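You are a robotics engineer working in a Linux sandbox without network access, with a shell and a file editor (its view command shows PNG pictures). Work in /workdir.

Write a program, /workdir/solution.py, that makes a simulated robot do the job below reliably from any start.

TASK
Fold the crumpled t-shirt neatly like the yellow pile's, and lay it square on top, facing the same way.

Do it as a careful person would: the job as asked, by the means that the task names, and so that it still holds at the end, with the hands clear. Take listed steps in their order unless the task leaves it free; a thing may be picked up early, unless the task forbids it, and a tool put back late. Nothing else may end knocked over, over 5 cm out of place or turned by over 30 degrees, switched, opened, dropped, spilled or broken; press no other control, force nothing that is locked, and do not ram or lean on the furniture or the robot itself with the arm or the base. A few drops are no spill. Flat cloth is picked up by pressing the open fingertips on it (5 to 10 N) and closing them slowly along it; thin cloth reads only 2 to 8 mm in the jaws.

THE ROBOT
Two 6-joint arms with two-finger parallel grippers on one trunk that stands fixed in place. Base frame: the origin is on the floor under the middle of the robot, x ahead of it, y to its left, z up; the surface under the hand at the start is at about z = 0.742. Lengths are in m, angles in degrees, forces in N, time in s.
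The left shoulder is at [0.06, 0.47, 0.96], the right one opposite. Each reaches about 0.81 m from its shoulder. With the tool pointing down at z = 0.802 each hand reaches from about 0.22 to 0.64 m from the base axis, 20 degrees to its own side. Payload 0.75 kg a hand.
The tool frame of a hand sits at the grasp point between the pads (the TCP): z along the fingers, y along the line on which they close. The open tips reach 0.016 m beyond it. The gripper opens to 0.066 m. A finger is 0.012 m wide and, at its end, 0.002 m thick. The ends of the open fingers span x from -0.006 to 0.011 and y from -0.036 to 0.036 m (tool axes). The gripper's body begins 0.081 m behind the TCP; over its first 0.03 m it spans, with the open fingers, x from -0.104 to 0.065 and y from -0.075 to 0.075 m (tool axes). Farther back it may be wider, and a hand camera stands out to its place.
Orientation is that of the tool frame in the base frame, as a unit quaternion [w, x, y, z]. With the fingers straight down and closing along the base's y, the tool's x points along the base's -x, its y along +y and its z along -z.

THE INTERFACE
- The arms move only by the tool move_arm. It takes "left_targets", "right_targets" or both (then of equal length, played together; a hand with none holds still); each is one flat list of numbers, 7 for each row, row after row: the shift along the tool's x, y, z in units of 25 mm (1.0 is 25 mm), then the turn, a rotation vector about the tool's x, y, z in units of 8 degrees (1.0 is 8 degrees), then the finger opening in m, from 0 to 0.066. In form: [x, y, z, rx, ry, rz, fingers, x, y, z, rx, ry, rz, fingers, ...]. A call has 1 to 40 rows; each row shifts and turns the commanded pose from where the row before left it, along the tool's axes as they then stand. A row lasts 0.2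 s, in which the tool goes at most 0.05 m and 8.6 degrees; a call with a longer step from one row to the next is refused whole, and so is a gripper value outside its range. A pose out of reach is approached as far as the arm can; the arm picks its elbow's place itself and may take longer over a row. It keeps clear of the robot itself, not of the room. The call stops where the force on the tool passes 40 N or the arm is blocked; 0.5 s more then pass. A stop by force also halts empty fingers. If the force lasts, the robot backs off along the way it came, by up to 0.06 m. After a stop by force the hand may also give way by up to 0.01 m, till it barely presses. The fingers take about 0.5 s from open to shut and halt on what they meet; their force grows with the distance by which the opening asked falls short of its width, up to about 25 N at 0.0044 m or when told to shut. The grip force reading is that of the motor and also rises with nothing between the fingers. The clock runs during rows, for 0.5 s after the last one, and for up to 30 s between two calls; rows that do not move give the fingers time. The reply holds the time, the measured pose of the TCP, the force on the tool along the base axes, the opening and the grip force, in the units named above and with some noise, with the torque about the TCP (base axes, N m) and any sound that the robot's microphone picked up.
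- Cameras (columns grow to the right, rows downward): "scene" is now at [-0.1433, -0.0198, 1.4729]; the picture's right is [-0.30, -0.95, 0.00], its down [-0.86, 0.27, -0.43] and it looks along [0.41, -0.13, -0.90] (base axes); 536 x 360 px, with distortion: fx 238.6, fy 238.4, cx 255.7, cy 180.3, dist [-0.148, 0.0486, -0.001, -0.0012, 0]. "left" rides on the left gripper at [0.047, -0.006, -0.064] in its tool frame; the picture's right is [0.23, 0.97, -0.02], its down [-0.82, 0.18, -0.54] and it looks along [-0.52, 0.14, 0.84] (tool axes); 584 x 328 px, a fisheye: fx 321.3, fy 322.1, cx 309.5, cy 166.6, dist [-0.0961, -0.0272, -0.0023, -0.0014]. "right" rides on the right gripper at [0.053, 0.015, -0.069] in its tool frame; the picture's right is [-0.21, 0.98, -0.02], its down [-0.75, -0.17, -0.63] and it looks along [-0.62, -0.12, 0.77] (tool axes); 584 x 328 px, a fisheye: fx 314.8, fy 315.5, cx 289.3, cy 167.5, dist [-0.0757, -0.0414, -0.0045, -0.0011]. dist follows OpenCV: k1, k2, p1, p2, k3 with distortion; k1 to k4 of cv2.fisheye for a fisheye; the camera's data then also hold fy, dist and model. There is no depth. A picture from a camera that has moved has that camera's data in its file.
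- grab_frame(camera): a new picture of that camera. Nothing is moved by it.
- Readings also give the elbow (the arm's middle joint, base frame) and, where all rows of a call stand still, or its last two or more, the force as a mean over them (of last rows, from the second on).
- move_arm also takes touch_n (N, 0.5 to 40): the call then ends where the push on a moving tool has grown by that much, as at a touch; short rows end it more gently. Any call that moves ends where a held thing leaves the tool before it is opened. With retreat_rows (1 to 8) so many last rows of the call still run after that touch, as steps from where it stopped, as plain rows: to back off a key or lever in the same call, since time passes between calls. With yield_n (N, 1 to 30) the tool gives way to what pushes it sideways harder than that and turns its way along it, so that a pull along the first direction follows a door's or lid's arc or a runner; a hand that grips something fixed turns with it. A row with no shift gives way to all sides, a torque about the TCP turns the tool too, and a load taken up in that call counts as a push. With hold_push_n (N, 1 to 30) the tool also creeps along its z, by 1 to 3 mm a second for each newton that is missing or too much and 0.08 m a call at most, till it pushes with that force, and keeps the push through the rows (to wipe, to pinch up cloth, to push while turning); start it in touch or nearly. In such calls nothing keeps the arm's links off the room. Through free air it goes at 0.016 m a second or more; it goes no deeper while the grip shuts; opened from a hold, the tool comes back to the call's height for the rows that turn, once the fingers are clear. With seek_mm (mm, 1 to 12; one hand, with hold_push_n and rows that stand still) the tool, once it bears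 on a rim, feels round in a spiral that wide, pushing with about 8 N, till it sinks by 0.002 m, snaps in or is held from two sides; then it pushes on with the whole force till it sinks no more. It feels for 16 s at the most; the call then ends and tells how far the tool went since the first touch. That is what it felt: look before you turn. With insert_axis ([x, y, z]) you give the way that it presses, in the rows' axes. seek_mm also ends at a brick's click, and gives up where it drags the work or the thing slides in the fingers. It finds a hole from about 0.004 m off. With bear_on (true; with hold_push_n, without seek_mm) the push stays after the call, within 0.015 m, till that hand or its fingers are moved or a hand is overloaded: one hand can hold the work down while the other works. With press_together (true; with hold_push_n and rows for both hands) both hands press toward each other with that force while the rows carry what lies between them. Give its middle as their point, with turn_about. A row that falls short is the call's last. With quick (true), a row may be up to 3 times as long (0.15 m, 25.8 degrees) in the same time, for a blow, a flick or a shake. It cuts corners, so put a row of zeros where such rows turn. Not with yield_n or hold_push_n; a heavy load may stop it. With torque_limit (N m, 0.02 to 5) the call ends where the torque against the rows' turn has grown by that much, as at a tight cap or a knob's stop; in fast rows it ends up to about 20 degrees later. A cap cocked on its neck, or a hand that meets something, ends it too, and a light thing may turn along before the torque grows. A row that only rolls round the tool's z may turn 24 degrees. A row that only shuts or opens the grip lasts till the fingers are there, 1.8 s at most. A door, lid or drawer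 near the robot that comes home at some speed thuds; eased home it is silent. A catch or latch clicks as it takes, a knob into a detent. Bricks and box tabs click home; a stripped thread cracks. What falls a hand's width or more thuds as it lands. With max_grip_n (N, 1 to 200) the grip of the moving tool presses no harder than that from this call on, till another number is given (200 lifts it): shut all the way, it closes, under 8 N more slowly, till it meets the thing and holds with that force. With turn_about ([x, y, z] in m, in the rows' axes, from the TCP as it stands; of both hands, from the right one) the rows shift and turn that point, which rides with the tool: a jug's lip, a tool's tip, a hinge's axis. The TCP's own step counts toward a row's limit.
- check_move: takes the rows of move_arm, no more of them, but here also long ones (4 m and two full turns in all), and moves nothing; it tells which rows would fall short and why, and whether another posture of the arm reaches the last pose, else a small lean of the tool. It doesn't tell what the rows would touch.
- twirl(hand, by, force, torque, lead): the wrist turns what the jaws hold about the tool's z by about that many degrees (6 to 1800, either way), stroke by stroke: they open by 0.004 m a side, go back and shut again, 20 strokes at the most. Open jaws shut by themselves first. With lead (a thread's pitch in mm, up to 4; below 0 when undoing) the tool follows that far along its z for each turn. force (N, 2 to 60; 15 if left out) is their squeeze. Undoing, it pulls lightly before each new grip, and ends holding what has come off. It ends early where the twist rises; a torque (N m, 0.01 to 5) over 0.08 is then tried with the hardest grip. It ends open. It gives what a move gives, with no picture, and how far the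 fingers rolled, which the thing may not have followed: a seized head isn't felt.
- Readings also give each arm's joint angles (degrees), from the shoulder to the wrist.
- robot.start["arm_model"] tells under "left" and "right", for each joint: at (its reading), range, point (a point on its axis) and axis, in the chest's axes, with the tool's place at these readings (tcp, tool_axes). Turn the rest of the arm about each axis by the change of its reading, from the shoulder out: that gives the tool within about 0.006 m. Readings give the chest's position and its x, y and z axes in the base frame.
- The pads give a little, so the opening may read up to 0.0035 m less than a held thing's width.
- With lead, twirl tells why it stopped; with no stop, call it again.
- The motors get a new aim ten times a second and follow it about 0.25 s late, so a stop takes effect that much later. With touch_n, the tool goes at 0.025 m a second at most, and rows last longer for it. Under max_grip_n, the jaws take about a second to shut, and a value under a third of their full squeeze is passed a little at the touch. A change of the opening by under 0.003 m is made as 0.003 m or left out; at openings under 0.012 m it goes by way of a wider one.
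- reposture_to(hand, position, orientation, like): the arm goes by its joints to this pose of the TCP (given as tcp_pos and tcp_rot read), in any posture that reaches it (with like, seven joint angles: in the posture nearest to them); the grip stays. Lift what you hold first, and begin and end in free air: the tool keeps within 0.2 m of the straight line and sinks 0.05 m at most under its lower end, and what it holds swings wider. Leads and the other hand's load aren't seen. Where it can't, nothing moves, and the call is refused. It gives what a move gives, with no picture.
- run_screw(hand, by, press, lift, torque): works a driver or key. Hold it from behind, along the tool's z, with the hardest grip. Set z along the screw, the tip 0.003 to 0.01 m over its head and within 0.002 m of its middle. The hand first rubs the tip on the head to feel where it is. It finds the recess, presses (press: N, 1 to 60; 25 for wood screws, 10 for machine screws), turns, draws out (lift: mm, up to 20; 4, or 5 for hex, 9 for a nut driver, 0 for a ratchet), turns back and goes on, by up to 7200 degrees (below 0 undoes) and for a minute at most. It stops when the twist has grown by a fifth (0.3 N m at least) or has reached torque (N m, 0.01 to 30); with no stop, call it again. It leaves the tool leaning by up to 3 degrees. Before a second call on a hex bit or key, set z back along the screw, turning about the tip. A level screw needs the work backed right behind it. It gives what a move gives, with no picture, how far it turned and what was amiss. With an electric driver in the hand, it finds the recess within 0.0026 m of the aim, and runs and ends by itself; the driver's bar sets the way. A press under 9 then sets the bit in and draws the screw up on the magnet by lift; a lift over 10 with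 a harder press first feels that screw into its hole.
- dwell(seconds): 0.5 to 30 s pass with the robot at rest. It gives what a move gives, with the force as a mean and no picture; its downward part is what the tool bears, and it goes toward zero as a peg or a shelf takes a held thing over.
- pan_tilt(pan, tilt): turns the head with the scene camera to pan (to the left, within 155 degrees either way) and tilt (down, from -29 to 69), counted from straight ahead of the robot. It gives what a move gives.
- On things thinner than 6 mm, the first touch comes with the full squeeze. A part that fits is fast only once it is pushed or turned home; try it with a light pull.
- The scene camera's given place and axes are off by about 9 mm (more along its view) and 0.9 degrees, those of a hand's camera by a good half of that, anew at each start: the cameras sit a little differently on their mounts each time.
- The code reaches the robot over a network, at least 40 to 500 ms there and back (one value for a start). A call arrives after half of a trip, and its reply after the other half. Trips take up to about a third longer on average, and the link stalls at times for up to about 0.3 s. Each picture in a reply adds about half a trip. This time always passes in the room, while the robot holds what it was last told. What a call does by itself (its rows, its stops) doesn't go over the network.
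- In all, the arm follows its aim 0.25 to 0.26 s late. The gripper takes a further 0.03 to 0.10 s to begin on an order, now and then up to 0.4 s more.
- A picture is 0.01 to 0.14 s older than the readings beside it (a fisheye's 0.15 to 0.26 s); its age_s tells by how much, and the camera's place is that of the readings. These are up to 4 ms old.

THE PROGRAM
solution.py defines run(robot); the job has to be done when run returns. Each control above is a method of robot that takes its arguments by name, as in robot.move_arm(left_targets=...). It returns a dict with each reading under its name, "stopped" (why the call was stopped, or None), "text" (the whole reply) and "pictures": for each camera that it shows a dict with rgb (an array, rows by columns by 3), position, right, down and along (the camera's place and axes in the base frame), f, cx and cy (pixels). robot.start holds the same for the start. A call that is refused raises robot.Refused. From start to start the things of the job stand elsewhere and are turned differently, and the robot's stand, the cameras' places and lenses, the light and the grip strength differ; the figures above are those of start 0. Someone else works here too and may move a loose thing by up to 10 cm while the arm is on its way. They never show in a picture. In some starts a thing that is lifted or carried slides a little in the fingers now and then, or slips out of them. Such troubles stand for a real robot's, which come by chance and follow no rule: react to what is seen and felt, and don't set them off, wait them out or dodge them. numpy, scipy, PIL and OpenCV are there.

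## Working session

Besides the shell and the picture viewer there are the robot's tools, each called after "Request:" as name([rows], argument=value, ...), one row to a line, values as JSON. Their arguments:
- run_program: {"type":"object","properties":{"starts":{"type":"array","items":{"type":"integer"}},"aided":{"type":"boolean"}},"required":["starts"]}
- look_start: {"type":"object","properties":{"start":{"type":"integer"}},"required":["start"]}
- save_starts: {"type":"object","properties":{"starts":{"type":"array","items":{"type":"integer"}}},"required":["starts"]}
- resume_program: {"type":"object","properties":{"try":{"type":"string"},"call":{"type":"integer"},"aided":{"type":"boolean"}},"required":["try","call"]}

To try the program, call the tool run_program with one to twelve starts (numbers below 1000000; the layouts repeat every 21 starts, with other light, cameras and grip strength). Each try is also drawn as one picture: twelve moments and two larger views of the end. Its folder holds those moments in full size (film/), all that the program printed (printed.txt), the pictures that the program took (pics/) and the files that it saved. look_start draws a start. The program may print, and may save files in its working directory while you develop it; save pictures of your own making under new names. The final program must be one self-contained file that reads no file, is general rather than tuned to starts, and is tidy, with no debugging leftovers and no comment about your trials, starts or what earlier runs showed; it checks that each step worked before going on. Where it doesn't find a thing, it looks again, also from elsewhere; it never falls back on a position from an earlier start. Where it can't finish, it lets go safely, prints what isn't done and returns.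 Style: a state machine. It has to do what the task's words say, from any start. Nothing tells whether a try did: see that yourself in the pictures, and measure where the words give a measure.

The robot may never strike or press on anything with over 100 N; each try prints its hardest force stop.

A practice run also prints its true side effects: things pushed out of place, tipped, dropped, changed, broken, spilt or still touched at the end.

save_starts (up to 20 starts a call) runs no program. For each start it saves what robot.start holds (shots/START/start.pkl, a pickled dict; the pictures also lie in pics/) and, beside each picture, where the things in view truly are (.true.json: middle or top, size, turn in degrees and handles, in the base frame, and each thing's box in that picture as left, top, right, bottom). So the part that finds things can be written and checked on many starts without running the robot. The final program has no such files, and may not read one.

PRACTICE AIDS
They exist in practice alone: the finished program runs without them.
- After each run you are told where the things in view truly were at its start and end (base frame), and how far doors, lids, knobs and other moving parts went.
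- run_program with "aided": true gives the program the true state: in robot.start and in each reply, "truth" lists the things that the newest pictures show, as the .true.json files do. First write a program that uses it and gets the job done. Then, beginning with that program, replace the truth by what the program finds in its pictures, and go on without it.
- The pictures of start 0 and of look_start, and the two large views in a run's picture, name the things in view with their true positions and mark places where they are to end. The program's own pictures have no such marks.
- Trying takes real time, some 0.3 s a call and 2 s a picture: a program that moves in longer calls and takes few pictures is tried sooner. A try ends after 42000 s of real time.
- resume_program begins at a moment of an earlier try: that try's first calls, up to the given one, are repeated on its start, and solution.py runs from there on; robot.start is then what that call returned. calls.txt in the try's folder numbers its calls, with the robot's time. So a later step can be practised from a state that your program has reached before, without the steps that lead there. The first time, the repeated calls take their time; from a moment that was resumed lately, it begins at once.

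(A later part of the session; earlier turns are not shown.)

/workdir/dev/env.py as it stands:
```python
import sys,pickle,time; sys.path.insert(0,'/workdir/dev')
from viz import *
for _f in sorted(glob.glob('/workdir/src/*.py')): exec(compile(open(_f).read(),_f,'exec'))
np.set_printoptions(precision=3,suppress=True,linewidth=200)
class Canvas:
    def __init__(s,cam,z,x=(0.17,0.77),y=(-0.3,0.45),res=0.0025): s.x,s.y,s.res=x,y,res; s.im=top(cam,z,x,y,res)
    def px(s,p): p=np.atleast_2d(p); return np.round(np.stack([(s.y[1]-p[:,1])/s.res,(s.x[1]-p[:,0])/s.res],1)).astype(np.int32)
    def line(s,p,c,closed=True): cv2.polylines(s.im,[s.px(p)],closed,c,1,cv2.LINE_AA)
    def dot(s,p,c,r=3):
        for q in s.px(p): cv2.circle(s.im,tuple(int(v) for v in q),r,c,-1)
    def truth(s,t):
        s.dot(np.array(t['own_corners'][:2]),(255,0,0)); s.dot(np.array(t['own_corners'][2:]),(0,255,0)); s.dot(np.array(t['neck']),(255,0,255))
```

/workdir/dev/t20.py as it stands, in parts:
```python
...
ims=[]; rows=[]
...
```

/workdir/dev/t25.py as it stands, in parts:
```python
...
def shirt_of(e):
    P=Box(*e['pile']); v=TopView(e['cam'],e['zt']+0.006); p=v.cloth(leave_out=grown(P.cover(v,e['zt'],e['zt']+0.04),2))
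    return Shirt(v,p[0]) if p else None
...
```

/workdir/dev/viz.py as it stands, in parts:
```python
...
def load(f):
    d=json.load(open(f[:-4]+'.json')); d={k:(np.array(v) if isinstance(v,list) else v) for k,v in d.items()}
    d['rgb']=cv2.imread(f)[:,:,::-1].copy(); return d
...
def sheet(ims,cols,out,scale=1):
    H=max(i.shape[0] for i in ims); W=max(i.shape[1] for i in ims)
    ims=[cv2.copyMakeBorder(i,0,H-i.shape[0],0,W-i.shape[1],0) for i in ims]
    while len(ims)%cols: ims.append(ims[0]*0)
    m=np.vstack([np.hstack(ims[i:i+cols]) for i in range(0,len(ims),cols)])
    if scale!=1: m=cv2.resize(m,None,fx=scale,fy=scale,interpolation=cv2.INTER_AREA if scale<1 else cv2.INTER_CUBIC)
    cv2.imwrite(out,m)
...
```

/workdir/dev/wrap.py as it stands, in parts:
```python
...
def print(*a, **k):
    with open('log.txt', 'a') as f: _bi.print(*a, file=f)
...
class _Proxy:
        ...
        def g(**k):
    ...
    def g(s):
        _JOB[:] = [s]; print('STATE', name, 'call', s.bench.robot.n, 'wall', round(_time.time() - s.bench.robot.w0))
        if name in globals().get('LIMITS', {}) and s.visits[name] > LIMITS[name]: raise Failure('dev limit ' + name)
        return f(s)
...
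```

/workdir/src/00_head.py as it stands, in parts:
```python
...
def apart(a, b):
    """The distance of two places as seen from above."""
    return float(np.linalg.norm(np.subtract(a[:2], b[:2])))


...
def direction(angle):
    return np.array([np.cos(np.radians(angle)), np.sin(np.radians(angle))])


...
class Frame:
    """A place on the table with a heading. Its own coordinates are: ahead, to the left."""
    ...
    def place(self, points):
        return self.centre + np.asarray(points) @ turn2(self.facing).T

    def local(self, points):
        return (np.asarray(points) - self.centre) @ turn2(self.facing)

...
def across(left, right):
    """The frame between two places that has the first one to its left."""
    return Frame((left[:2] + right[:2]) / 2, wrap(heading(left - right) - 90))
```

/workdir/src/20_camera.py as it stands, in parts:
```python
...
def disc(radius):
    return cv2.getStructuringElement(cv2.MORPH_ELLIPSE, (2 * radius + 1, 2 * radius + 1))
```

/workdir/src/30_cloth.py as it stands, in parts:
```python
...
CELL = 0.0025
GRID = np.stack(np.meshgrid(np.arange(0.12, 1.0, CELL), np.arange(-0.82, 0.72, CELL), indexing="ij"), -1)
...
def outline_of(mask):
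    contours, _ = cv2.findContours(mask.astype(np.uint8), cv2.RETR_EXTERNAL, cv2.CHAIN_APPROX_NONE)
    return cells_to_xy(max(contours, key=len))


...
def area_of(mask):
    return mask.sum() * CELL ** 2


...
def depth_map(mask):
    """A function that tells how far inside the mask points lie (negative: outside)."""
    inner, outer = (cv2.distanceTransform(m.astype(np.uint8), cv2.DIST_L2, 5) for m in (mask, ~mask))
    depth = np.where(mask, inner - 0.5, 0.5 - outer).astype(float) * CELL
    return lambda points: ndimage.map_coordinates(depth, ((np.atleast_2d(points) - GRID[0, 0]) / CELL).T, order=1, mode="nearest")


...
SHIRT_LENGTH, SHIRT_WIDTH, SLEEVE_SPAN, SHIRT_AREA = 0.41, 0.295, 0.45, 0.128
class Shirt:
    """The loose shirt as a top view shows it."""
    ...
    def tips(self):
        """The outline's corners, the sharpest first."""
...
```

View /workdir/m1.png

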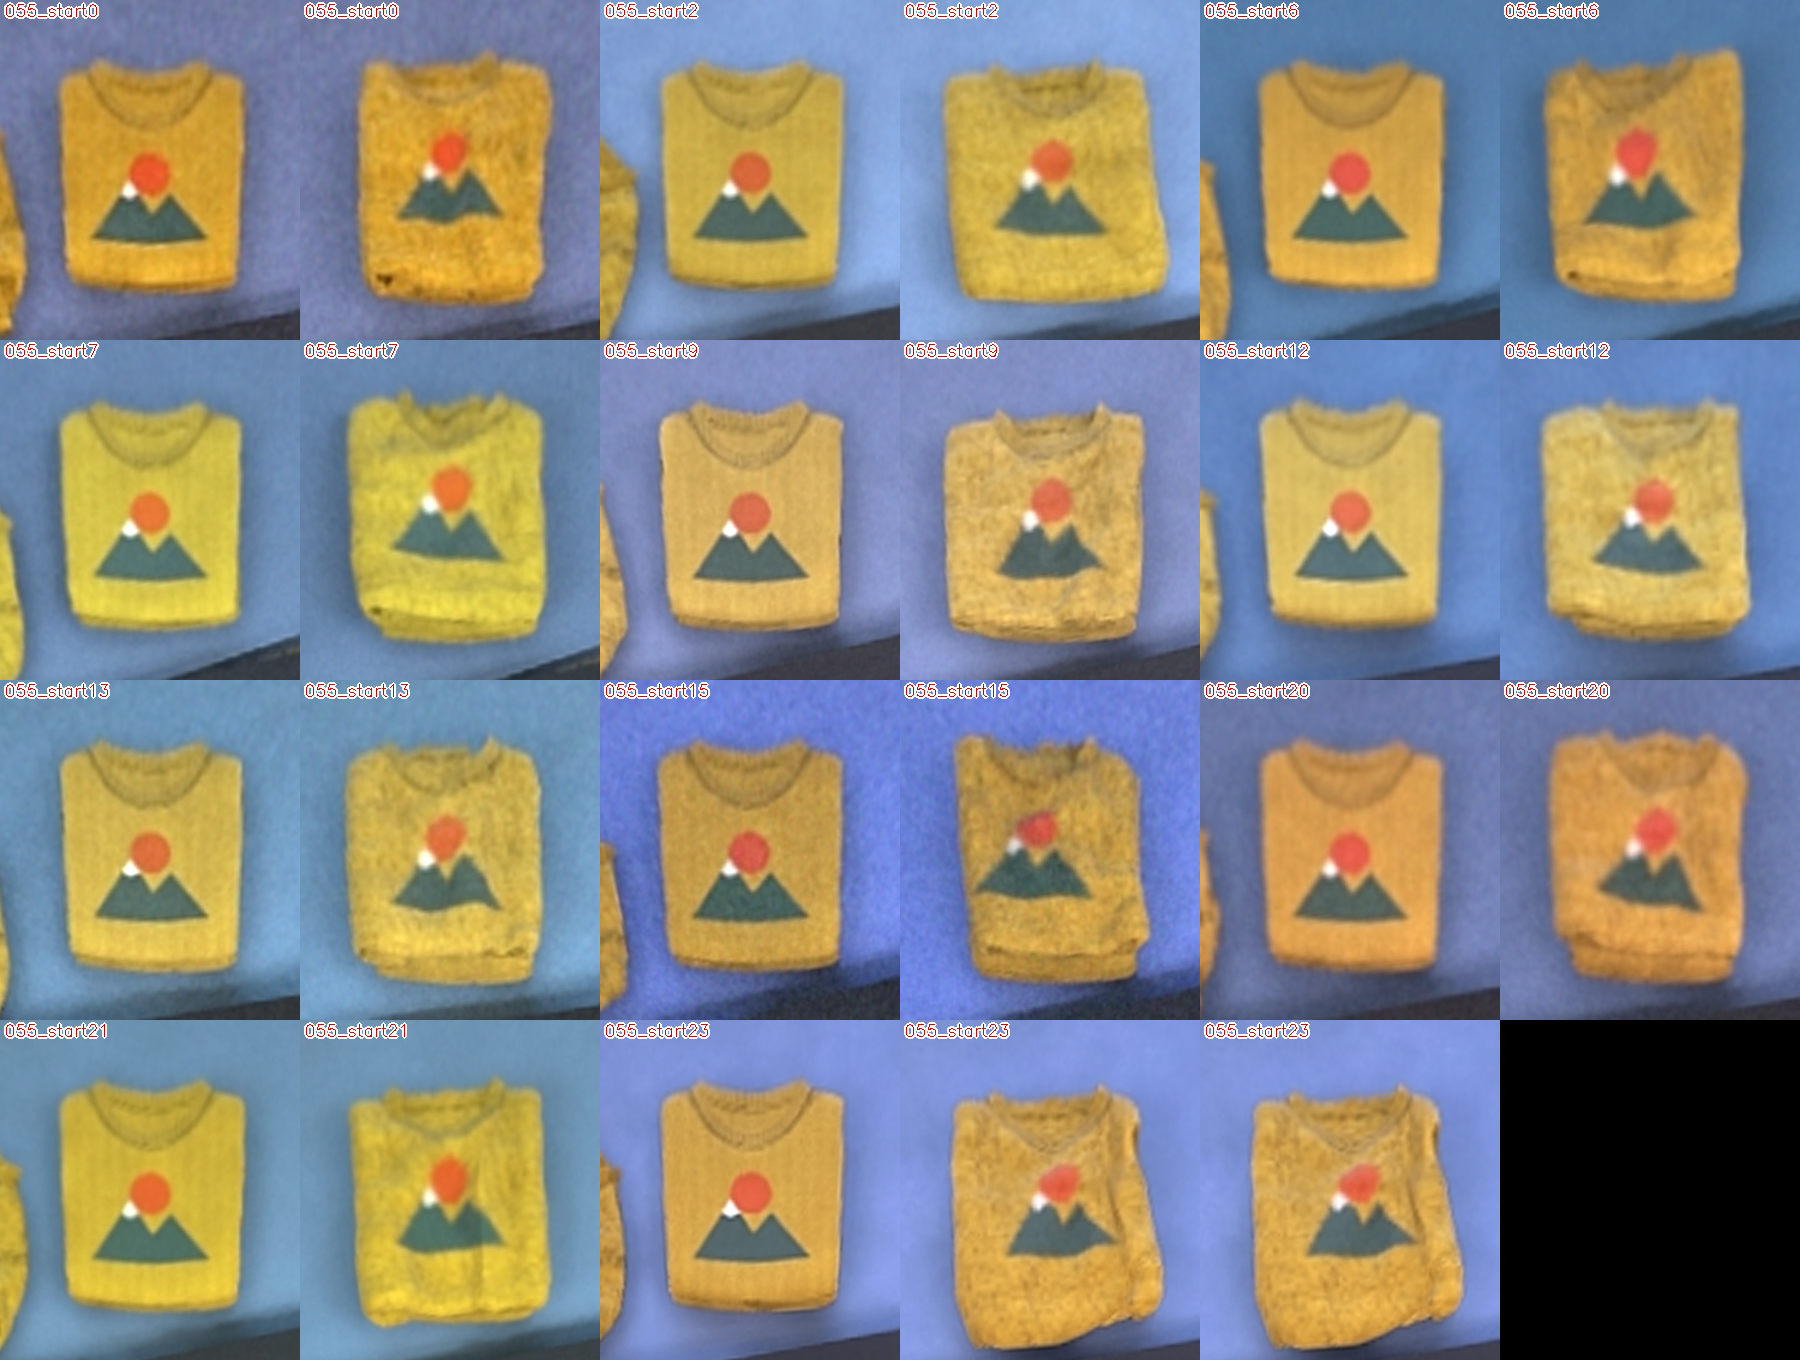

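```bash
cd /workdir; cat dev/seq.py; COLS=5 python3 dev/seq.py 055 1; grep -B13 "spread_by_hem: a pinch" runs/055_start1/log.txt | cut -c1-170
```

```text
# seq.py RUN starts... : top views of every look
import sys; sys.path.insert(0,'/workdir/dev')
from env import *
run=sys.argv[1]; rows=[]
res=float(os.environ.get('RES',0.004))
for s in sys.argv[2:]:
    ev=pickle.load(open(f'runs/{run}_start{s}/ev.pkl','rb')); ims=[]; cv=None
    for i,e in enumerate(ev):
        if e['kind']=='pic' and 'look' in e['who']:
            cv=Canvas(e['cam'],e['zt']+0.005,x=(0.17,0.80),y=(float(os.environ.get('Y0',-0.3)),0.5),res=res); lab(cv.im,f'{s}:{i}#{e["n"]}'); ims.append(cv.im)
            for t in (e['truth'] or []):
                if 'own_corners' in t and t.get('lies_open') is not None and os.environ.get('T'): cv.truth(t)
        if e['kind']=='pinch' and cv is not None:
            for h,g in e['grips'].items():
                if g: cv.dot(g[0],(0,0,255) if h=='left' else (0,0,0),2)
    rows.append(ims)
n=max(len(r) for r in rows)
cols=int(os.environ.get('COLS',n))
n=-(-n//cols)*cols
sheet([im for r in rows for im in r+[r[0]*0]*(n-len(r))],cols,'m1.png')
       r goal [ 0.554 -0.034  0.84  26.277 24.   ] err [ -5.  -1. -12.] F [-4.5, -4.5, 0.1] M [-0.03, -0.03, 0.04] w 0.0347 0.0 J [44, 56, 0, 43, -8, 60, 20]
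  #38 t=60.4 w=483 rows=2  
       l goal [  0.641   0.223   0.77  -43.723  16.   ] err [-4. -5. -5.] F [0.3, 1.0, 0.3] M [-0.0, 0.03, -0.0] w 0.0347 0.1 J [22, 60, 0, 47, 7, 59, -25]
       r goal [ 0.554 -0.034  0.77  26.277 24.   ] err [-3.  1. -4.] F [1.1, 0.9, 0.5] M [-0.0, 0.01, 0.0] w 0.0347 0.0 J [44, 62, 0, 45, -8, 52, 21]
  #39 t=61.5 w=488 rows=2  
       l goal [  0.643   0.229   0.749 -43.723  16.   ] err [-4. -8. -2.] F [0.6, -0.1, 4.6] M [-0.06, 0.11, -0.05] w 0.0344 0.1 J [21, 61, 0, 48, 8, 57, -26]
       r goal [ 0.554 -0.037  0.748 26.277 24.   ] err [-4.  3. -4.] F [0.0, 0.1, 3.9] M [-0.01, 0.02, -0.02] w 0.0347 0.1 J [44, 63, 0, 46, -9, 49, 21]
  #40 t=64.2 w=519 rows=6 {'hold_push_n': 6} 
       l goal [  0.643   0.229   0.749 -43.723  16.   ] err [-0. -7. -3.] F [-0.7, -0.1, 6.7] M [0.05, 0.1, -0.03] w 0.0 17.9 J [21, 62, 0, 47, 8, 56, -26]
       r goal [ 0.554 -0.037  0.748 26.277 24.   ] err [-4.  7. -4.] F [-3.7, -3.0, 6.8] M [0.01, 0.02, 0.02] w 0.0028 31.5 J [44, 63, 0, 46, -9, 48, 22]
  #41 t=65.2 w=534 rows=2  
       l goal [  0.641   0.223   0.786 -43.723  16.   ] err [-10.   5. -32.] F [0.3, 0.0, -1.2] M [0.03, -0.01, 0.01] w 0.0 18.1 J [21, 60, 0, 47, 7, 61, -25]
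       r goal [ 0.554 -0.034  0.784 26.277 24.   ] err [ -5.  -4. -28.] F [3.4, 4.0, -2.2] M [-0.01, -0.0, -0.01] w 0.0028 31.7 J [43, 62, 0, 46, -8, 52, 21]
spread_by_hem: a pinch came up empty
--
       r goal [ 0.553 -0.037  0.84  36.07  22.   ] err [ -1.  -8. -16.] F [-4.6, -4.3, 0.3] M [0.02, -0.04, 0.01] w 0.0347 0.0 J [41, 56, 0, 44, -2, 60, 7]
  #47 t=74.3 w=556 rows=2  
       l goal [  0.639   0.214   0.772 -43.93   16.   ] err [-3.  4. -6.] F [0.7, 0.0, 0.7] M [-0.03, 0.04, 0.0] w 0.035 0.0 J [20, 62, 0, 43, 12, 64, -27]
       r goal [ 0.553 -0.037  0.77  36.07  22.   ] err [ 2. -5. -7.] F [0.3, 0.9, 1.3] M [-0.03, -0.0, -0.02] w 0.0347 0.1 J [41, 61, 0, 45, -2, 52, 7]
  #48 t=75.6 w=565 rows=2  
       l goal [  0.639   0.211   0.751 -43.93   16.   ] err [-0.  6. -4.] F [-2.7, 1.6, 3.1] M [-0.03, 0.05, -0.03] w 0.035 0.1 J [20, 63, 0, 44, 13, 60, -28]
       r goal [ 0.548 -0.035  0.751 36.07  22.   ] err [ 4. -6. -6.] F [-0.9, -0.5, 0.6] M [-0.01, 0.01, -0.02] w 0.0347 0.1 J [42, 63, 0, 46, -3, 50, 7]
  #49 t=82.3 w=655 rows=6 {'hold_push_n': 6} 
       l goal [  0.639   0.211   0.751 -43.93   16.   ] err [ 3.  4. -6.] F [-0.2, 2.4, 7.5] M [-0.01, 0.03, -0.02] w 0.0 18.4 J [20, 64, 0, 44, 13, 59, -28]
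       r goal [ 0.548 -0.035  0.751 36.07  22.   ] err [ 5.  0. -8.] F [-2.2, -1.8, 8.2] M [-0.02, 0.0, 0.03] w 0.0034 32.6 J [42, 64, 0, 44, -2, 51, 7]
  #50 t=83.5 w=668 rows=2  
       l goal [  0.639   0.214   0.785 -43.93   16.   ] err [-12.   2. -30.] F [-0.2, -0.3, -0.7] M [0.02, -0.03, 0.03] w 0.0 18.1 J [21, 62, 0, 43, 12, 65, -27]
       r goal [ 0.553 -0.037  0.783 36.07  22.   ] err [ -6.  -5. -27.] F [4.0, 4.6, -1.3] M [-0.04, 0.01, 0.02] w 0.0031 32.9 J [42, 62, 0, 46, -3, 53, 7]
spread_by_hem: a pinch came up empty
```

View /workdir/m1.png

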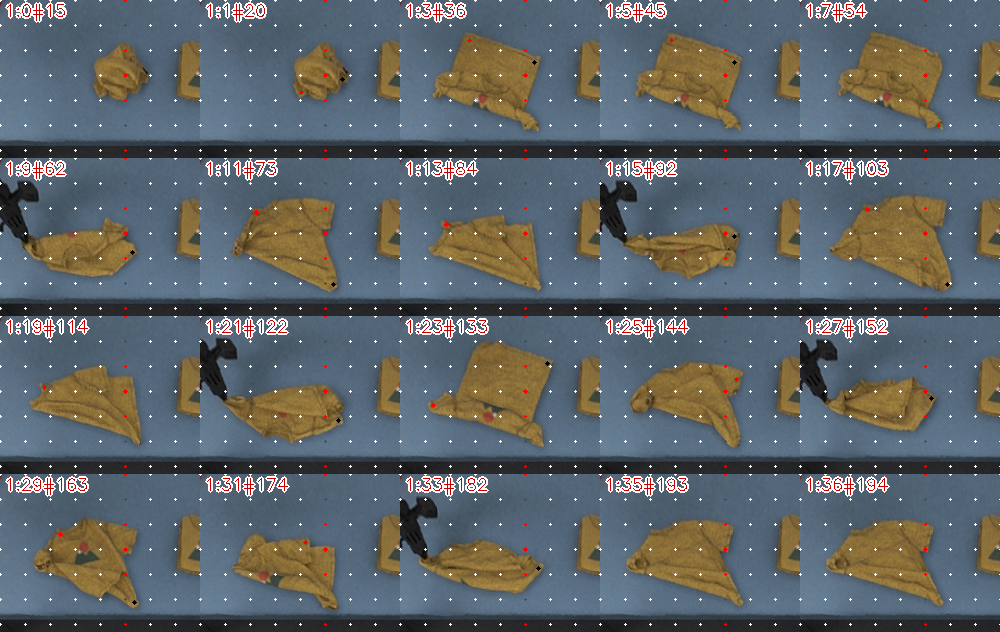

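```bash
cd /workdir; T=1 RES=0.0024 COLS=5 python3 dev/seq.py 055 1; cat dev/t25.py; echo ------; cat dev/t26.py; echo -----; cat dev/t27.py; echo -----; cat dev/t28.py
```

```text
import sys; sys.path.insert(0,'/workdir/dev')
from env import *
def shirt_of(e):
    P=Box(*e['pile']); v=TopView(e['cam'],e['zt']+0.006); p=v.cloth(leave_out=grown(P.cover(v,e['zt'],e['zt']+0.04),2))
    return Shirt(v,p[0]) if p else None
if __name__=='__main__':
  for a in sys.argv[1:]:
    r,i=a.split(':'); e=pickle.load(open(f'runs/{r.replace("_","_start")}/ev.pkl','rb'))[int(i)]; sh=shirt_of(e)
    out=[]
    for ends in itertools.permutations(sh.tips(),2):
        body=across(*ends)
        if sh.depth(body.place([0.06,0]))[0]<0.03: continue
        sides=np.linspace(ends,ends+0.1*direction(body.facing),8).reshape(-1,2)
        rag=np.abs(sh.depth(np.vstack([np.linspace(*ends,16),sides]))).mean()
        out.append((round(2*rag+0.2*abs(apart(*ends)-SHIRT_WIDTH)+0.3*abs(body.local(sh.centre)[1]),3),round(rag,4),round(apart(*ends),3),round(body.local(sh.outline)[:,0].max(),3),round(body.facing),np.round(ends,2).tolist()))
    h=sh.hem()
    print(a,round(sh.area/SHIRT_AREA,2),h and np.round(h,3).tolist(),h and [[round(apart(p,SHOULDER[k]),3) for k in HANDS] for p in h],[float(x) if np.isscalar(x) else x for x in sorted(out)[0]] if out else None)
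------
# what plan_unfolding chooses on stored looks
import sys; sys.path.insert(0,'/workdir/dev')
from env import *
from t25 import shirt_of
class R: start=pickle.load(open('/workdir/shots/0/start.pkl','rb'))
ims=[]
for a in sys.argv[1:]:
    ev=pickle.load(open(f'runs/{a.replace("_","_start")}/ev.pkl','rb'))
    for i,e in enumerate(ev):
        if e['kind']!='pic' or 'assess' not in e['who'] or e['memo']['halved'] or e['memo']['pile_away']: continue
        sh=shirt_of(e)
        if sh is None: continue
        j=Job(R); b=j.bench; b.table_z=e['zt']; b.pile=j.home=Box(*e['pile']); j.visits["spread_by_corners"]=3; p=[x for x in ev[:i] if x["kind"]=="pinch"]; j.stretched=bool(p) and list(p[-1]["grips"])==["right"]; b.let_go_at=list(OPENING_PLACE.place([(0,0.2),(0,-0.2)]))
        t=time.time(); st=j.plan_half_fold(sh) or j.plan_unfolding(sh); t=time.time()-t
        cv=Canvas(e['cam'],e['zt']+0.005,x=(0.17,0.80),y=(-0.3,0.5),res=0.004); lab(cv.im,f'{a[4:]}:{i} {st.__name__[:9]} {t:.1f}')
        for h,g in j.grips.items(): cv.dot(g[:2],(0,0,255) if h=='left' else (0,0,0),3)
        ims.append(cv.im)
sheet(ims,9,'m1.png')
-----
import sys; sys.path.insert(0,'/workdir/dev')
from env import *
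from t25 import shirt_of
def best(sh):
    out=[]
    for ends in itertools.permutations(sh.tips(),2):
        body=across(*ends)
        if sh.depth(body.place([0.06,0]))[0]<0.03 or body.local(sh.outline)[:,0].max()<0.58*SHIRT_LENGTH: continue
        sides=np.linspace(ends,ends+0.1*direction(body.facing),8).reshape(-1,2)
        rag=np.abs(sh.depth(np.vstack([np.linspace(*ends,16),sides]))).mean()
        out.append((2*rag+0.2*abs(apart(*ends)-SHIRT_WIDTH)+0.3*abs(body.local(sh.centre)[1]),np.array(ends)))
    return min(out,key=lambda o:o[0],default=None)
rows=[]
def add(name,sh,t):
    if sh is None or area_of(sh.mask)<0.45*SHIRT_AREA: return
    b=best(sh)
    if b is None: return
    T=np.array(t['own_corners'])[:2,:2]; err=min(np.linalg.norm(T-b[1],axis=1).max(),np.linalg.norm(T[::-1]-b[1],axis=1).max()); rows.append((b[0],err,name))
for c in pickle.load(open('/tmp/loose.pkl','rb')):
    sh=Shirt.__new__(Shirt); sh.mask=np.unpackbits(c['mask'])[:GRID.shape[0]*GRID.shape[1]].reshape(GRID.shape[:2])>0; sh.outline=outline_of(sh.mask); sh.depth=depth_map(sh.mask); sh.centre=GRID[sh.mask].mean(0)
    if int(c['name'].split('_')[0])>=30: add(c['name'],sh,c['t'])
for d in glob.glob('runs/046_start*'):
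    for i,e in enumerate(pickle.load(open(d+'/ev.pkl','rb'))):
        if e['kind']=='pic' and 'assess' in e['who'] and not e['memo']['halved']:
            t=[t for t in e['truth'] if 'own_corners' in t]
            if t: add(f'{d[5:]}:{i}',shirt_of(e),t[0])
print(' '.join(f"{r[0]*1e3:.0f}{'' if r[1]<0.06 else 'X'}" for r in sorted(rows) if 0.017<r[0]<0.06))
print([r for r in rows if '107:26' in r[2]])
-----
# flat shirts before the half fold
import sys; sys.path.insert(0,'/workdir/dev')
from env import *
from t25 import shirt_of
rows=[]
for run in sys.argv[1:]:
  for d in glob.glob(f'runs/{run}_start*'):
    ev=pickle.load(open(d+'/ev.pkl','rb'))
    for i,e in enumerate(ev):
        if e['kind']=='pic' and 'assess' in e['who'] and not e['memo']['halved'] and not e['memo']['pile_away']:
            sh=shirt_of(e)
            if sh is None or sh.waist(0.2) is None: continue
            body=across(*(sh.outline[(sh.sun.local(sh.outline)@[-1,side]).argmax()] for side in (1,-1))); u,v=body.local(GRID[sh.mask]).T
            nx=next((x for x in ev[i+1:] if x['kind']=='pic' and 'assess' in x['who']),None); hem=None; folded=bool(nx and nx['memo']['halved'])
            if folded and nx['truth']:
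                P=Box(*nx['pile']); vv=TopView(nx['cam'],nx['zt']+0.013); s2=Shirt(vv,vv.cloth(leave_out=grown(P.cover(vv,nx['zt'],nx['zt']+0.04),2))[0]); pan=s2.halved(P.size[1]); th=[t for t in nx['truth'] if 'own_corners' in t]
                if pan and th: hem=np.round((pan.local(np.array(th[0]['own_corners'])[:2,:2])[:,0]+pan.size[0]/2)*1e3).astype(int).tolist()
            cv=Canvas(e['cam'],e['zt']+0.005,x=(0.2,0.76),y=(-0.22,0.38),res=0.0032); n=f"{d[6:8]}_{d.split('start')[1]}:{i}"; lab(cv.im,f"{n} {u.max()*1e3:.0f} {'F' if folded else ''}")
            rows.append((u.max(),n,e['memo']['spreads'],round(sh.area/SHIRT_AREA,2),round(body.local(sh.sun.centre)[0],3),round(np.ptp(sh.sun.local(sh.outline)[:,1]),3),folded,hem,cv.im))
rows.sort(key=lambda r:r[0])
for r in rows: print(round(r[0],3),*r[1:-1])
sheet([r[-1] for r in rows],10,'m1.png')
```

View /workdir/m1.png

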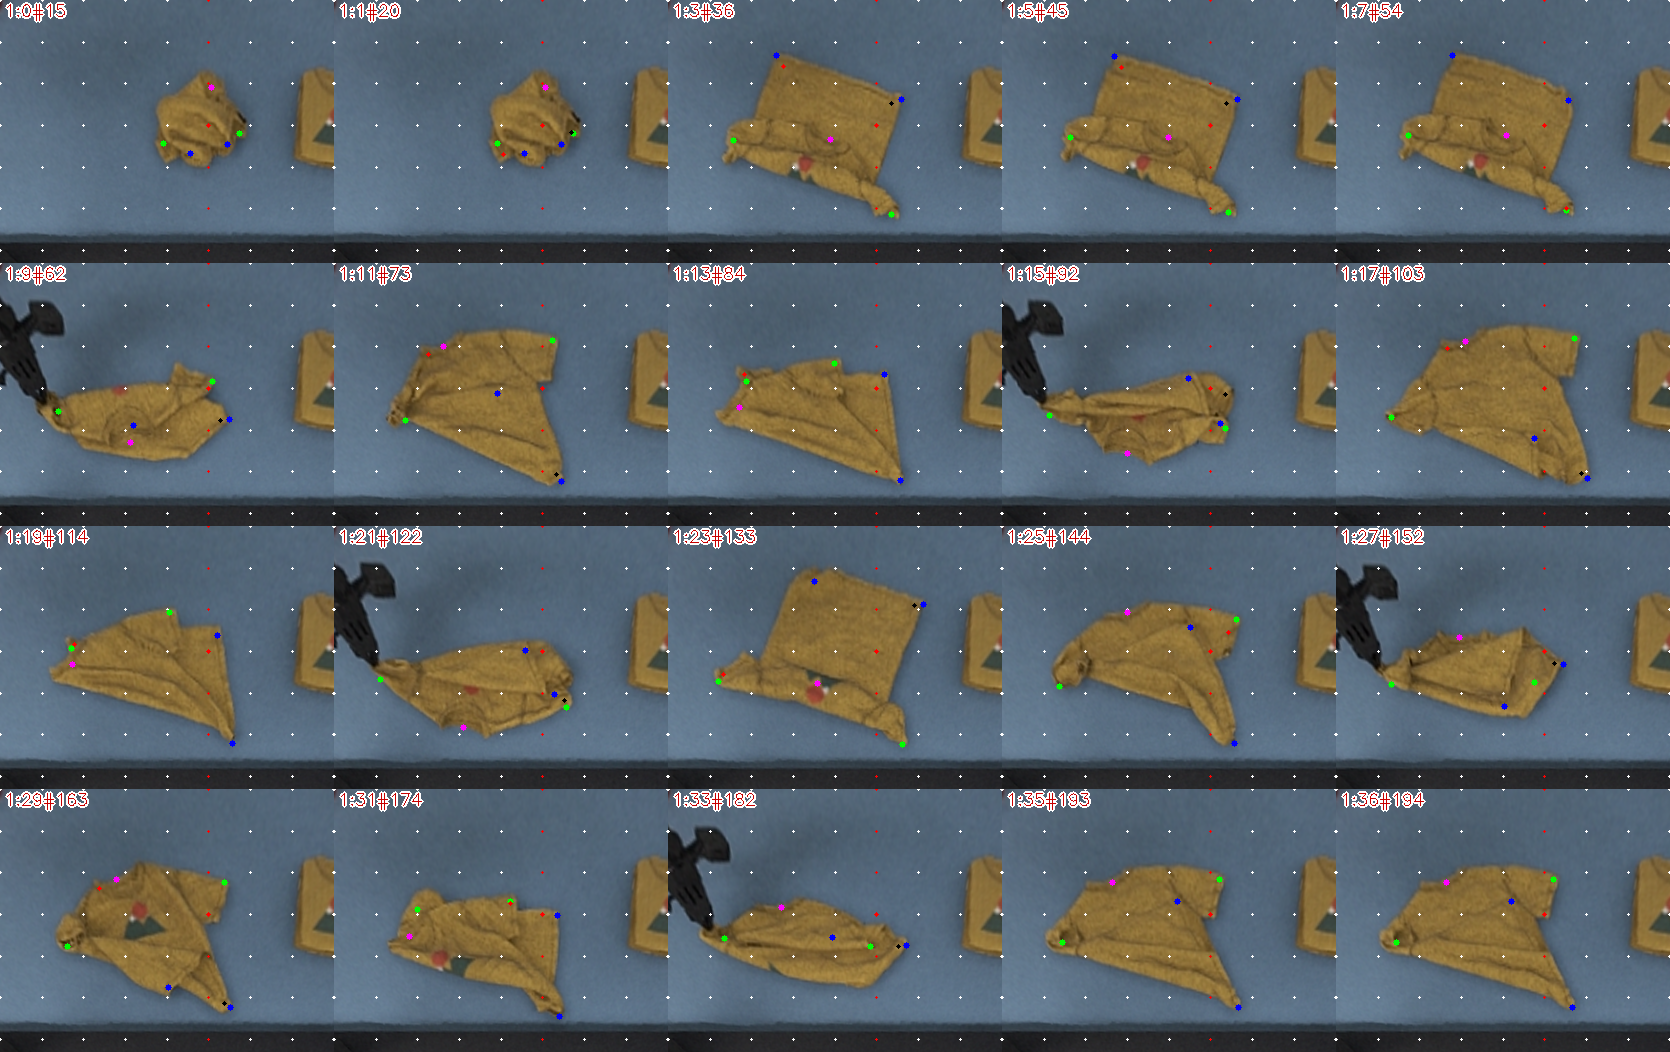

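```bash
cd /workdir; python3 dev/t25.py 055_1:3 055_1:5 055_1:7 055_1:23 055_1:11 055_1:13 055_1:19; cat > /tmp/t.py <<'E'
import sys; sys.path.insert(0,'/workdir/dev')
from env import *
from t25 import shirt_of
ev=pickle.load(open('runs/055_start1/ev.pkl','rb')); ims=[]
for i in (7,11,17,23,29,35):
    sh=shirt_of(ev[i]); e=ev[i]
    share = cv2.filter2D(sh.mask.astype(np.float32), -1, disc(12) / disc(12).sum())
    print(i,[(np.round(t,2).tolist(),round(float(share[tuple(np.round((t-GRID[0,0])/CELL).astype(int))]),2)) for t in sh.tips()])
    cv=Canvas(e['cam'],e['zt']+0.005,x=(0.17,0.80),y=(-0.3,0.5),res=0.0016); cv.line(sh.outline,(255,255,255))
    for t in sh.tips(): cv.dot(t,(0,0,255))
    ims.append(cv.im)
sheet(ims,3,'m1.png')
E
python3 /tmp/t.py
```

```text
055_1:3 0.74 [[0.554, -0.034], [0.641, 0.223]] [[0.706, 0.658], [0.631, 0.904]] [0.014, 0.0054, 0.308, 0.286, 162.0, [[0.57, -0.06], [0.66, 0.24]]]
055_1:5 0.73 [[0.553, -0.037], [0.639, 0.214]] [[0.707, 0.656], [0.633, 0.896]] [0.02, 0.0085, 0.307, 0.277, 161.0, [[0.56, -0.06], [0.66, 0.23]]]
055_1:7 0.73 None None [0.033, 0.0119, 0.268, 0.292, 162.0, [[0.59, -0.04], [0.67, 0.21]]]
055_1:23 0.88 None None [0.036, 0.0108, 0.269, 0.339, 163.0, [[0.62, -0.1], [0.7, 0.15]]]
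055_1:11 0.77 None None [0.041, 0.0162, 0.316, 0.346, -176.0, [[0.62, -0.03], [0.6, 0.29]]]
055_1:13 0.62 None None [0.037, 0.0093, 0.35, 0.262, 178.0, [[0.54, -0.02], [0.55, 0.33]]]
055_1:19 0.61 None None [0.046, 0.0114, 0.257, 0.339, -164.0, [[0.6, 0.09], [0.53, 0.34]]]
7 [([0.29, -0.06], 0.22), ([0.42, 0.34], 0.22), ([0.67, 0.21], 0.32), ([0.5, 0.34], 0.41), ([0.59, -0.04], 0.41), ([0.38, 0.18], 0.42), ([0.52, -0.06], 0.48)]
11 [([0.41, 0.36], 0.3), ([0.29, -0.05], 0.32), ([0.6, 0.29], 0.33), ([0.52, -0.02], 0.35), ([0.62, -0.03], 0.36), ([0.63, 0.2], 0.41), ([0.64, 0.08], 0.47)]
17 [([0.61, 0.24], 0.33), ([0.44, 0.38], 0.34), ([0.62, -0.08], 0.35), ([0.54, -0.07], 0.35), ([0.29, -0.1], 0.36), ([0.29, 0.01], 0.38), ([0.39, 0.3], 0.39)]
23 [([0.28, -0.07], 0.25), ([0.45, 0.39], 0.31), ([0.62, -0.1], 0.32), ([0.49, 0.32], 0.34), ([0.7, 0.15], 0.41), ([0.36, -0.06], 0.42), ([0.66, -0.01], 0.47)]
29 [([0.28, -0.05], 0.33), ([0.58, 0.27], 0.33), ([0.48, -0.02], 0.34), ([0.57, -0.04], 0.34), ([0.31, 0.1], 0.36), ([0.62, 0.17], 0.4), ([0.42, 0.36], 0.42)]
35 [([0.28, -0.07], 0.26), ([0.5, -0.01], 0.36), ([0.59, -0.03], 0.36), ([0.57, 0.3], 0.36), ([0.45, 0.39], 0.38), ([0.61, 0.2], 0.44), ([0.62, 0.07], 0.46)]
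```

View /workdir/m1.png

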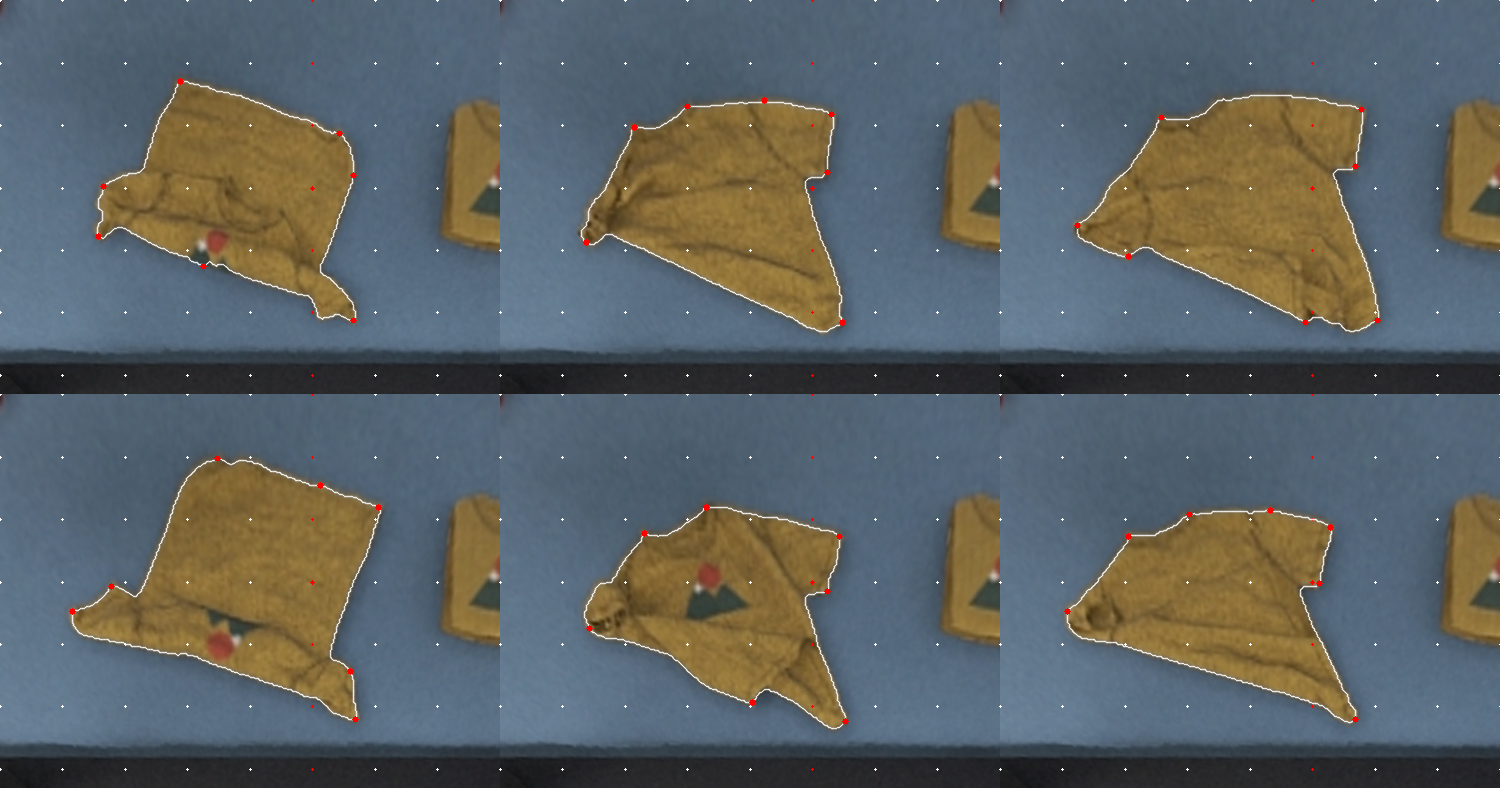

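```bash
cd /workdir; cat > dev/mkloose.py <<'E'
# all labelled looks at a loose shirt -> dev/loose.pkl
import sys; sys.path.insert(0,'/workdir/dev')
from env import *
from t25 import shirt_of
out=[]
if os.path.exists('dev/loose.pkl'): out=pickle.load(open('dev/loose.pkl','rb'))
done={c['name'].split(':')[0] for c in out}
for d in sorted(glob.glob('runs/0[3-9]*_start*')):
    if d[5:] in done or not os.path.exists(d+'/ev.pkl'): continue
    try: ev=pickle.load(open(d+'/ev.pkl','rb'))
    except Exception as x: print(d,x); continue
    for i,e in enumerate(ev):
        if e['kind']!='pic' or not e.get('truth') or not e.get('pile') or 'look' not in e['who'] or 'push' in e['who'] or 'inspect' in e['who']: continue
        if (e.get('memo') or {}).get('halved') or any(g[5]==0 for g in e['goal'].values()): continue
        t=[t for t in e['truth'] if 'own_corners' in t]
        try: sh=t and shirt_of(e)
        except Exception as x: continue
        if not sh or sh.heaped: continue
        p=[x for x in ev[:i] if x['kind']=='pinch']
        out.append(dict(name=f'{d[5:]}:{i}',mask=np.packbits(sh.mask),t=t[0],sun=sh.sun and (sh.sun.centre,sh.sun.facing),stretched=bool(p) and list(p[-1]['grips'])==['right'],im=Canvas(e['cam'],e['zt']+0.005,x=(0.17,0.80),y=(-0.3,0.5),res=0.004).im))
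pickle.dump(out,open('dev/loose.pkl','wb')); print(len(out))
E
time python3 dev/mkloose.py 2>&1 | tail -5
cat > dev/loose.py <<'E'
import sys; sys.path.insert(0,'/workdir/dev')
from env import *
def cases():
    for c in pickle.load(open('/workdir/dev/loose.pkl','rb')):
        sh=Shirt.__new__(Shirt); sh.mask=np.unpackbits(c['mask'])[:GRID.shape[0]*GRID.shape[1]].reshape(GRID.shape[:2])>0; sh.outline=outline_of(sh.mask); sh.depth=depth_map(sh.mask); sh.centre=GRID[sh.mask].mean(0)
        sh.area=area_of(sh.mask); sh.heaped=False; sh.flat=sh.area>0.85*SHIRT_AREA; sh.sun=c['sun'] and Frame(*c['sun'])
        yield c,sh
def canvas(c):
    cv=Canvas.__new__(Canvas); cv.x,cv.y,cv.res,cv.im=(0.17,0.80),(-0.3,0.5),0.004,c['im'].copy(); cv.truth(c['t']); return cv
def hem_err(c,ends):
    T=np.array(c['t']['own_corners'])[:2,:2]; ends=np.array(ends); return min(np.linalg.norm(T-ends,axis=1).max(),np.linalg.norm(T[::-1]-ends,axis=1).max())
E
cat > dev/t29.py <<'E'
from loose import *
def old(sh):
    out=[(9,np.zeros((2,2)))]
    for ends in itertools.permutations(sh.tips(),2):
        body=across(*ends)
        if sh.depth(body.place([0.06,0]))[0]<0.03 or body.local(sh.outline)[:,0].max()<0.58*SHIRT_LENGTH: continue
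        sides=np.linspace(ends,ends+0.1*direction(body.facing),8).reshape(-1,2)
        rag=np.abs(sh.depth(np.vstack([np.linspace(*ends,16),sides]))).mean()
        out.append((2*rag+0.2*abs(apart(*ends)-SHIRT_WIDTH)+0.3*abs(body.local(sh.centre)[1]),np.array(ends)))
    return min(out,key=lambda o:o[0])
def feats(sh,D):
    cloth=GRID[sh.mask]; out=[]
    for facing in range(0,360,4):
        f=Frame(sh.centre,facing); u,v=f.local(cloth).T; top=np.quantile(u,D*SHIRT_WIDTH/sh.area); b=u<top
        w=12**.5*v[b].std(); low=top-D*SHIRT_WIDTH/w; mid=v[b].mean()
        rag=((u[b]<low)|(abs(v[b]-mid)>w/2)).mean()
        out.append((rag,w,mid,u.max()-low,*f.place([(low,mid+w/2),(low,mid-w/2)]).ravel()))
    return np.array(out)
R=[]
for c,sh in cases(): R.append((c,old(sh),{D:feats(sh,D) for D in (0.1,0.13)}))
pickle.dump(R,open('/tmp/R.pkl','wb'))
E
time python3 dev/t29.py
cat > dev/t30.py <<'E'
from loose import *
R=pickle.load(open('/tmp/R.pkl','rb'))
def report(name,rows):
    rows=sorted(rows,key=lambda r:r[0]); bad=[i for i,r in enumerate(rows) if r[1]>0.07]
    print(name,' '.join(f'{i-k}@{rows[i][0]:.3f}' for k,i in enumerate(bad[:12])),'total',len(rows)-len(bad))
report('old',[(o[0],hem_err(c,o[1])) for c,o,_ in R])
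for D in (0.1,0.13):
  for a,b in ((0.3,0.5),(0.6,0.5),(0.6,1),(1,1),(0.3,1)):
    rows=[]
    for c,_,F in R:
        f=F[D]; s=f[:,0]+a*abs(f[:,1]-SHIRT_WIDTH)+b*abs(f[:,2])+9*(f[:,3]<0.58*SHIRT_LENGTH); i=s.argmin(); rows.append((s[i],hem_err(c,f[i,4:].reshape(2,2))))
    report(f'{D} {a} {b}',rows)
E
python3 dev/t30.py
```

```text
397
old 169@0.014 224@0.018 238@0.019 243@0.019 245@0.020 264@0.023 264@0.023 264@0.024 264@0.024 264@0.024 264@0.024 264@0.025 total 291
0.1 0.3 0.5 261@0.034 266@0.035 271@0.036 272@0.037 277@0.044 277@0.045 279@0.047 283@0.050 283@0.051 284@0.054 285@0.055 285@0.056 total 294
0.1 0.6 0.5 248@0.036 258@0.038 270@0.040 277@0.046 277@0.047 280@0.051 280@0.051 281@0.057 283@0.060 283@0.061 286@0.065 286@0.066 total 298
0.1 0.6 1 264@0.041 270@0.043 271@0.046 272@0.048 274@0.051 277@0.056 277@0.056 278@0.059 278@0.059 279@0.060 281@0.063 282@0.066 total 297
0.1 1 1 246@0.045 253@0.046 268@0.049 272@0.055 277@0.058 277@0.058 278@0.061 279@0.064 279@0.065 279@0.067 280@0.071 280@0.072 total 300
0.1 0.3 1 266@0.038 266@0.038 270@0.041 272@0.044 274@0.046 275@0.048 277@0.052 280@0.055 280@0.055 280@0.055 281@0.055 282@0.058 total 294
0.13 0.3 0.5 270@0.032 271@0.032 276@0.038 276@0.039 277@0.042 280@0.043 280@0.043 282@0.045 282@0.046 283@0.049 284@0.051 284@0.051 total 293
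0.13 0.6 0.5 263@0.036 276@0.042 276@0.042 277@0.043 279@0.046 280@0.047 280@0.049 281@0.055 282@0.056 283@0.057 283@0.057 283@0.057 total 296
0.13 0.6 1 268@0.039 273@0.043 275@0.047 275@0.048 275@0.050 276@0.050 280@0.055 280@0.058 280@0.058 280@0.058 280@0.058 281@0.060 total 295
0.13 1 1 255@0.044 275@0.052 276@0.053 276@0.054 278@0.055 279@0.057 280@0.060 280@0.062 280@0.063 280@0.063 280@0.063 281@0.064 total 298
0.13 0.3 1 266@0.033 269@0.036 275@0.042 276@0.044 276@0.045 276@0.046 276@0.046 277@0.048 278@0.049 281@0.052 282@0.053 283@0.054 total 293
real	1m14.403s
user	1m6.561s
sys	0m8.569s

real	0m50.877s
user	0m50.573s
sys	0m0.597s
```

```bash
cd /workdir; cat > dev/t31.py <<'E'
from loose import *
R=pickle.load(open('/tmp/R.pkl','rb')); rows=[]; seen=[]
for c,o,F in R:
    f=F[0.13]; s=f[:,0]+0.6*abs(f[:,1]-SHIRT_WIDTH)+0.5*abs(f[:,2])+9*(f[:,3]<0.58*SHIRT_LENGTH); i=s.argmin(); ends=f[i,4:].reshape(2,2)
    key=np.array(c['t']['own_corners'])
    if any(abs(key-k).max()<0.006 for k in seen): continue
    seen.append(key)
    if 0.033<s[i]<0.085 or (s[i]>0.05 and o[0]<0.031):
        cv=canvas(c); cv.line(ends,(255,255,255)); lab(cv.im,f"{c['name'].replace('_start','_')[1:]} {s[i]*1e3:.0f} {o[0]*1e3:.0f}"); rows.append((s[i],cv.im))
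rows.sort(key=lambda r:r[0]); print(len(rows)); sheet([r[1] for r in rows[:72]],9,'m1.png')
E
python3 dev/t31.py
```

```text
64
```

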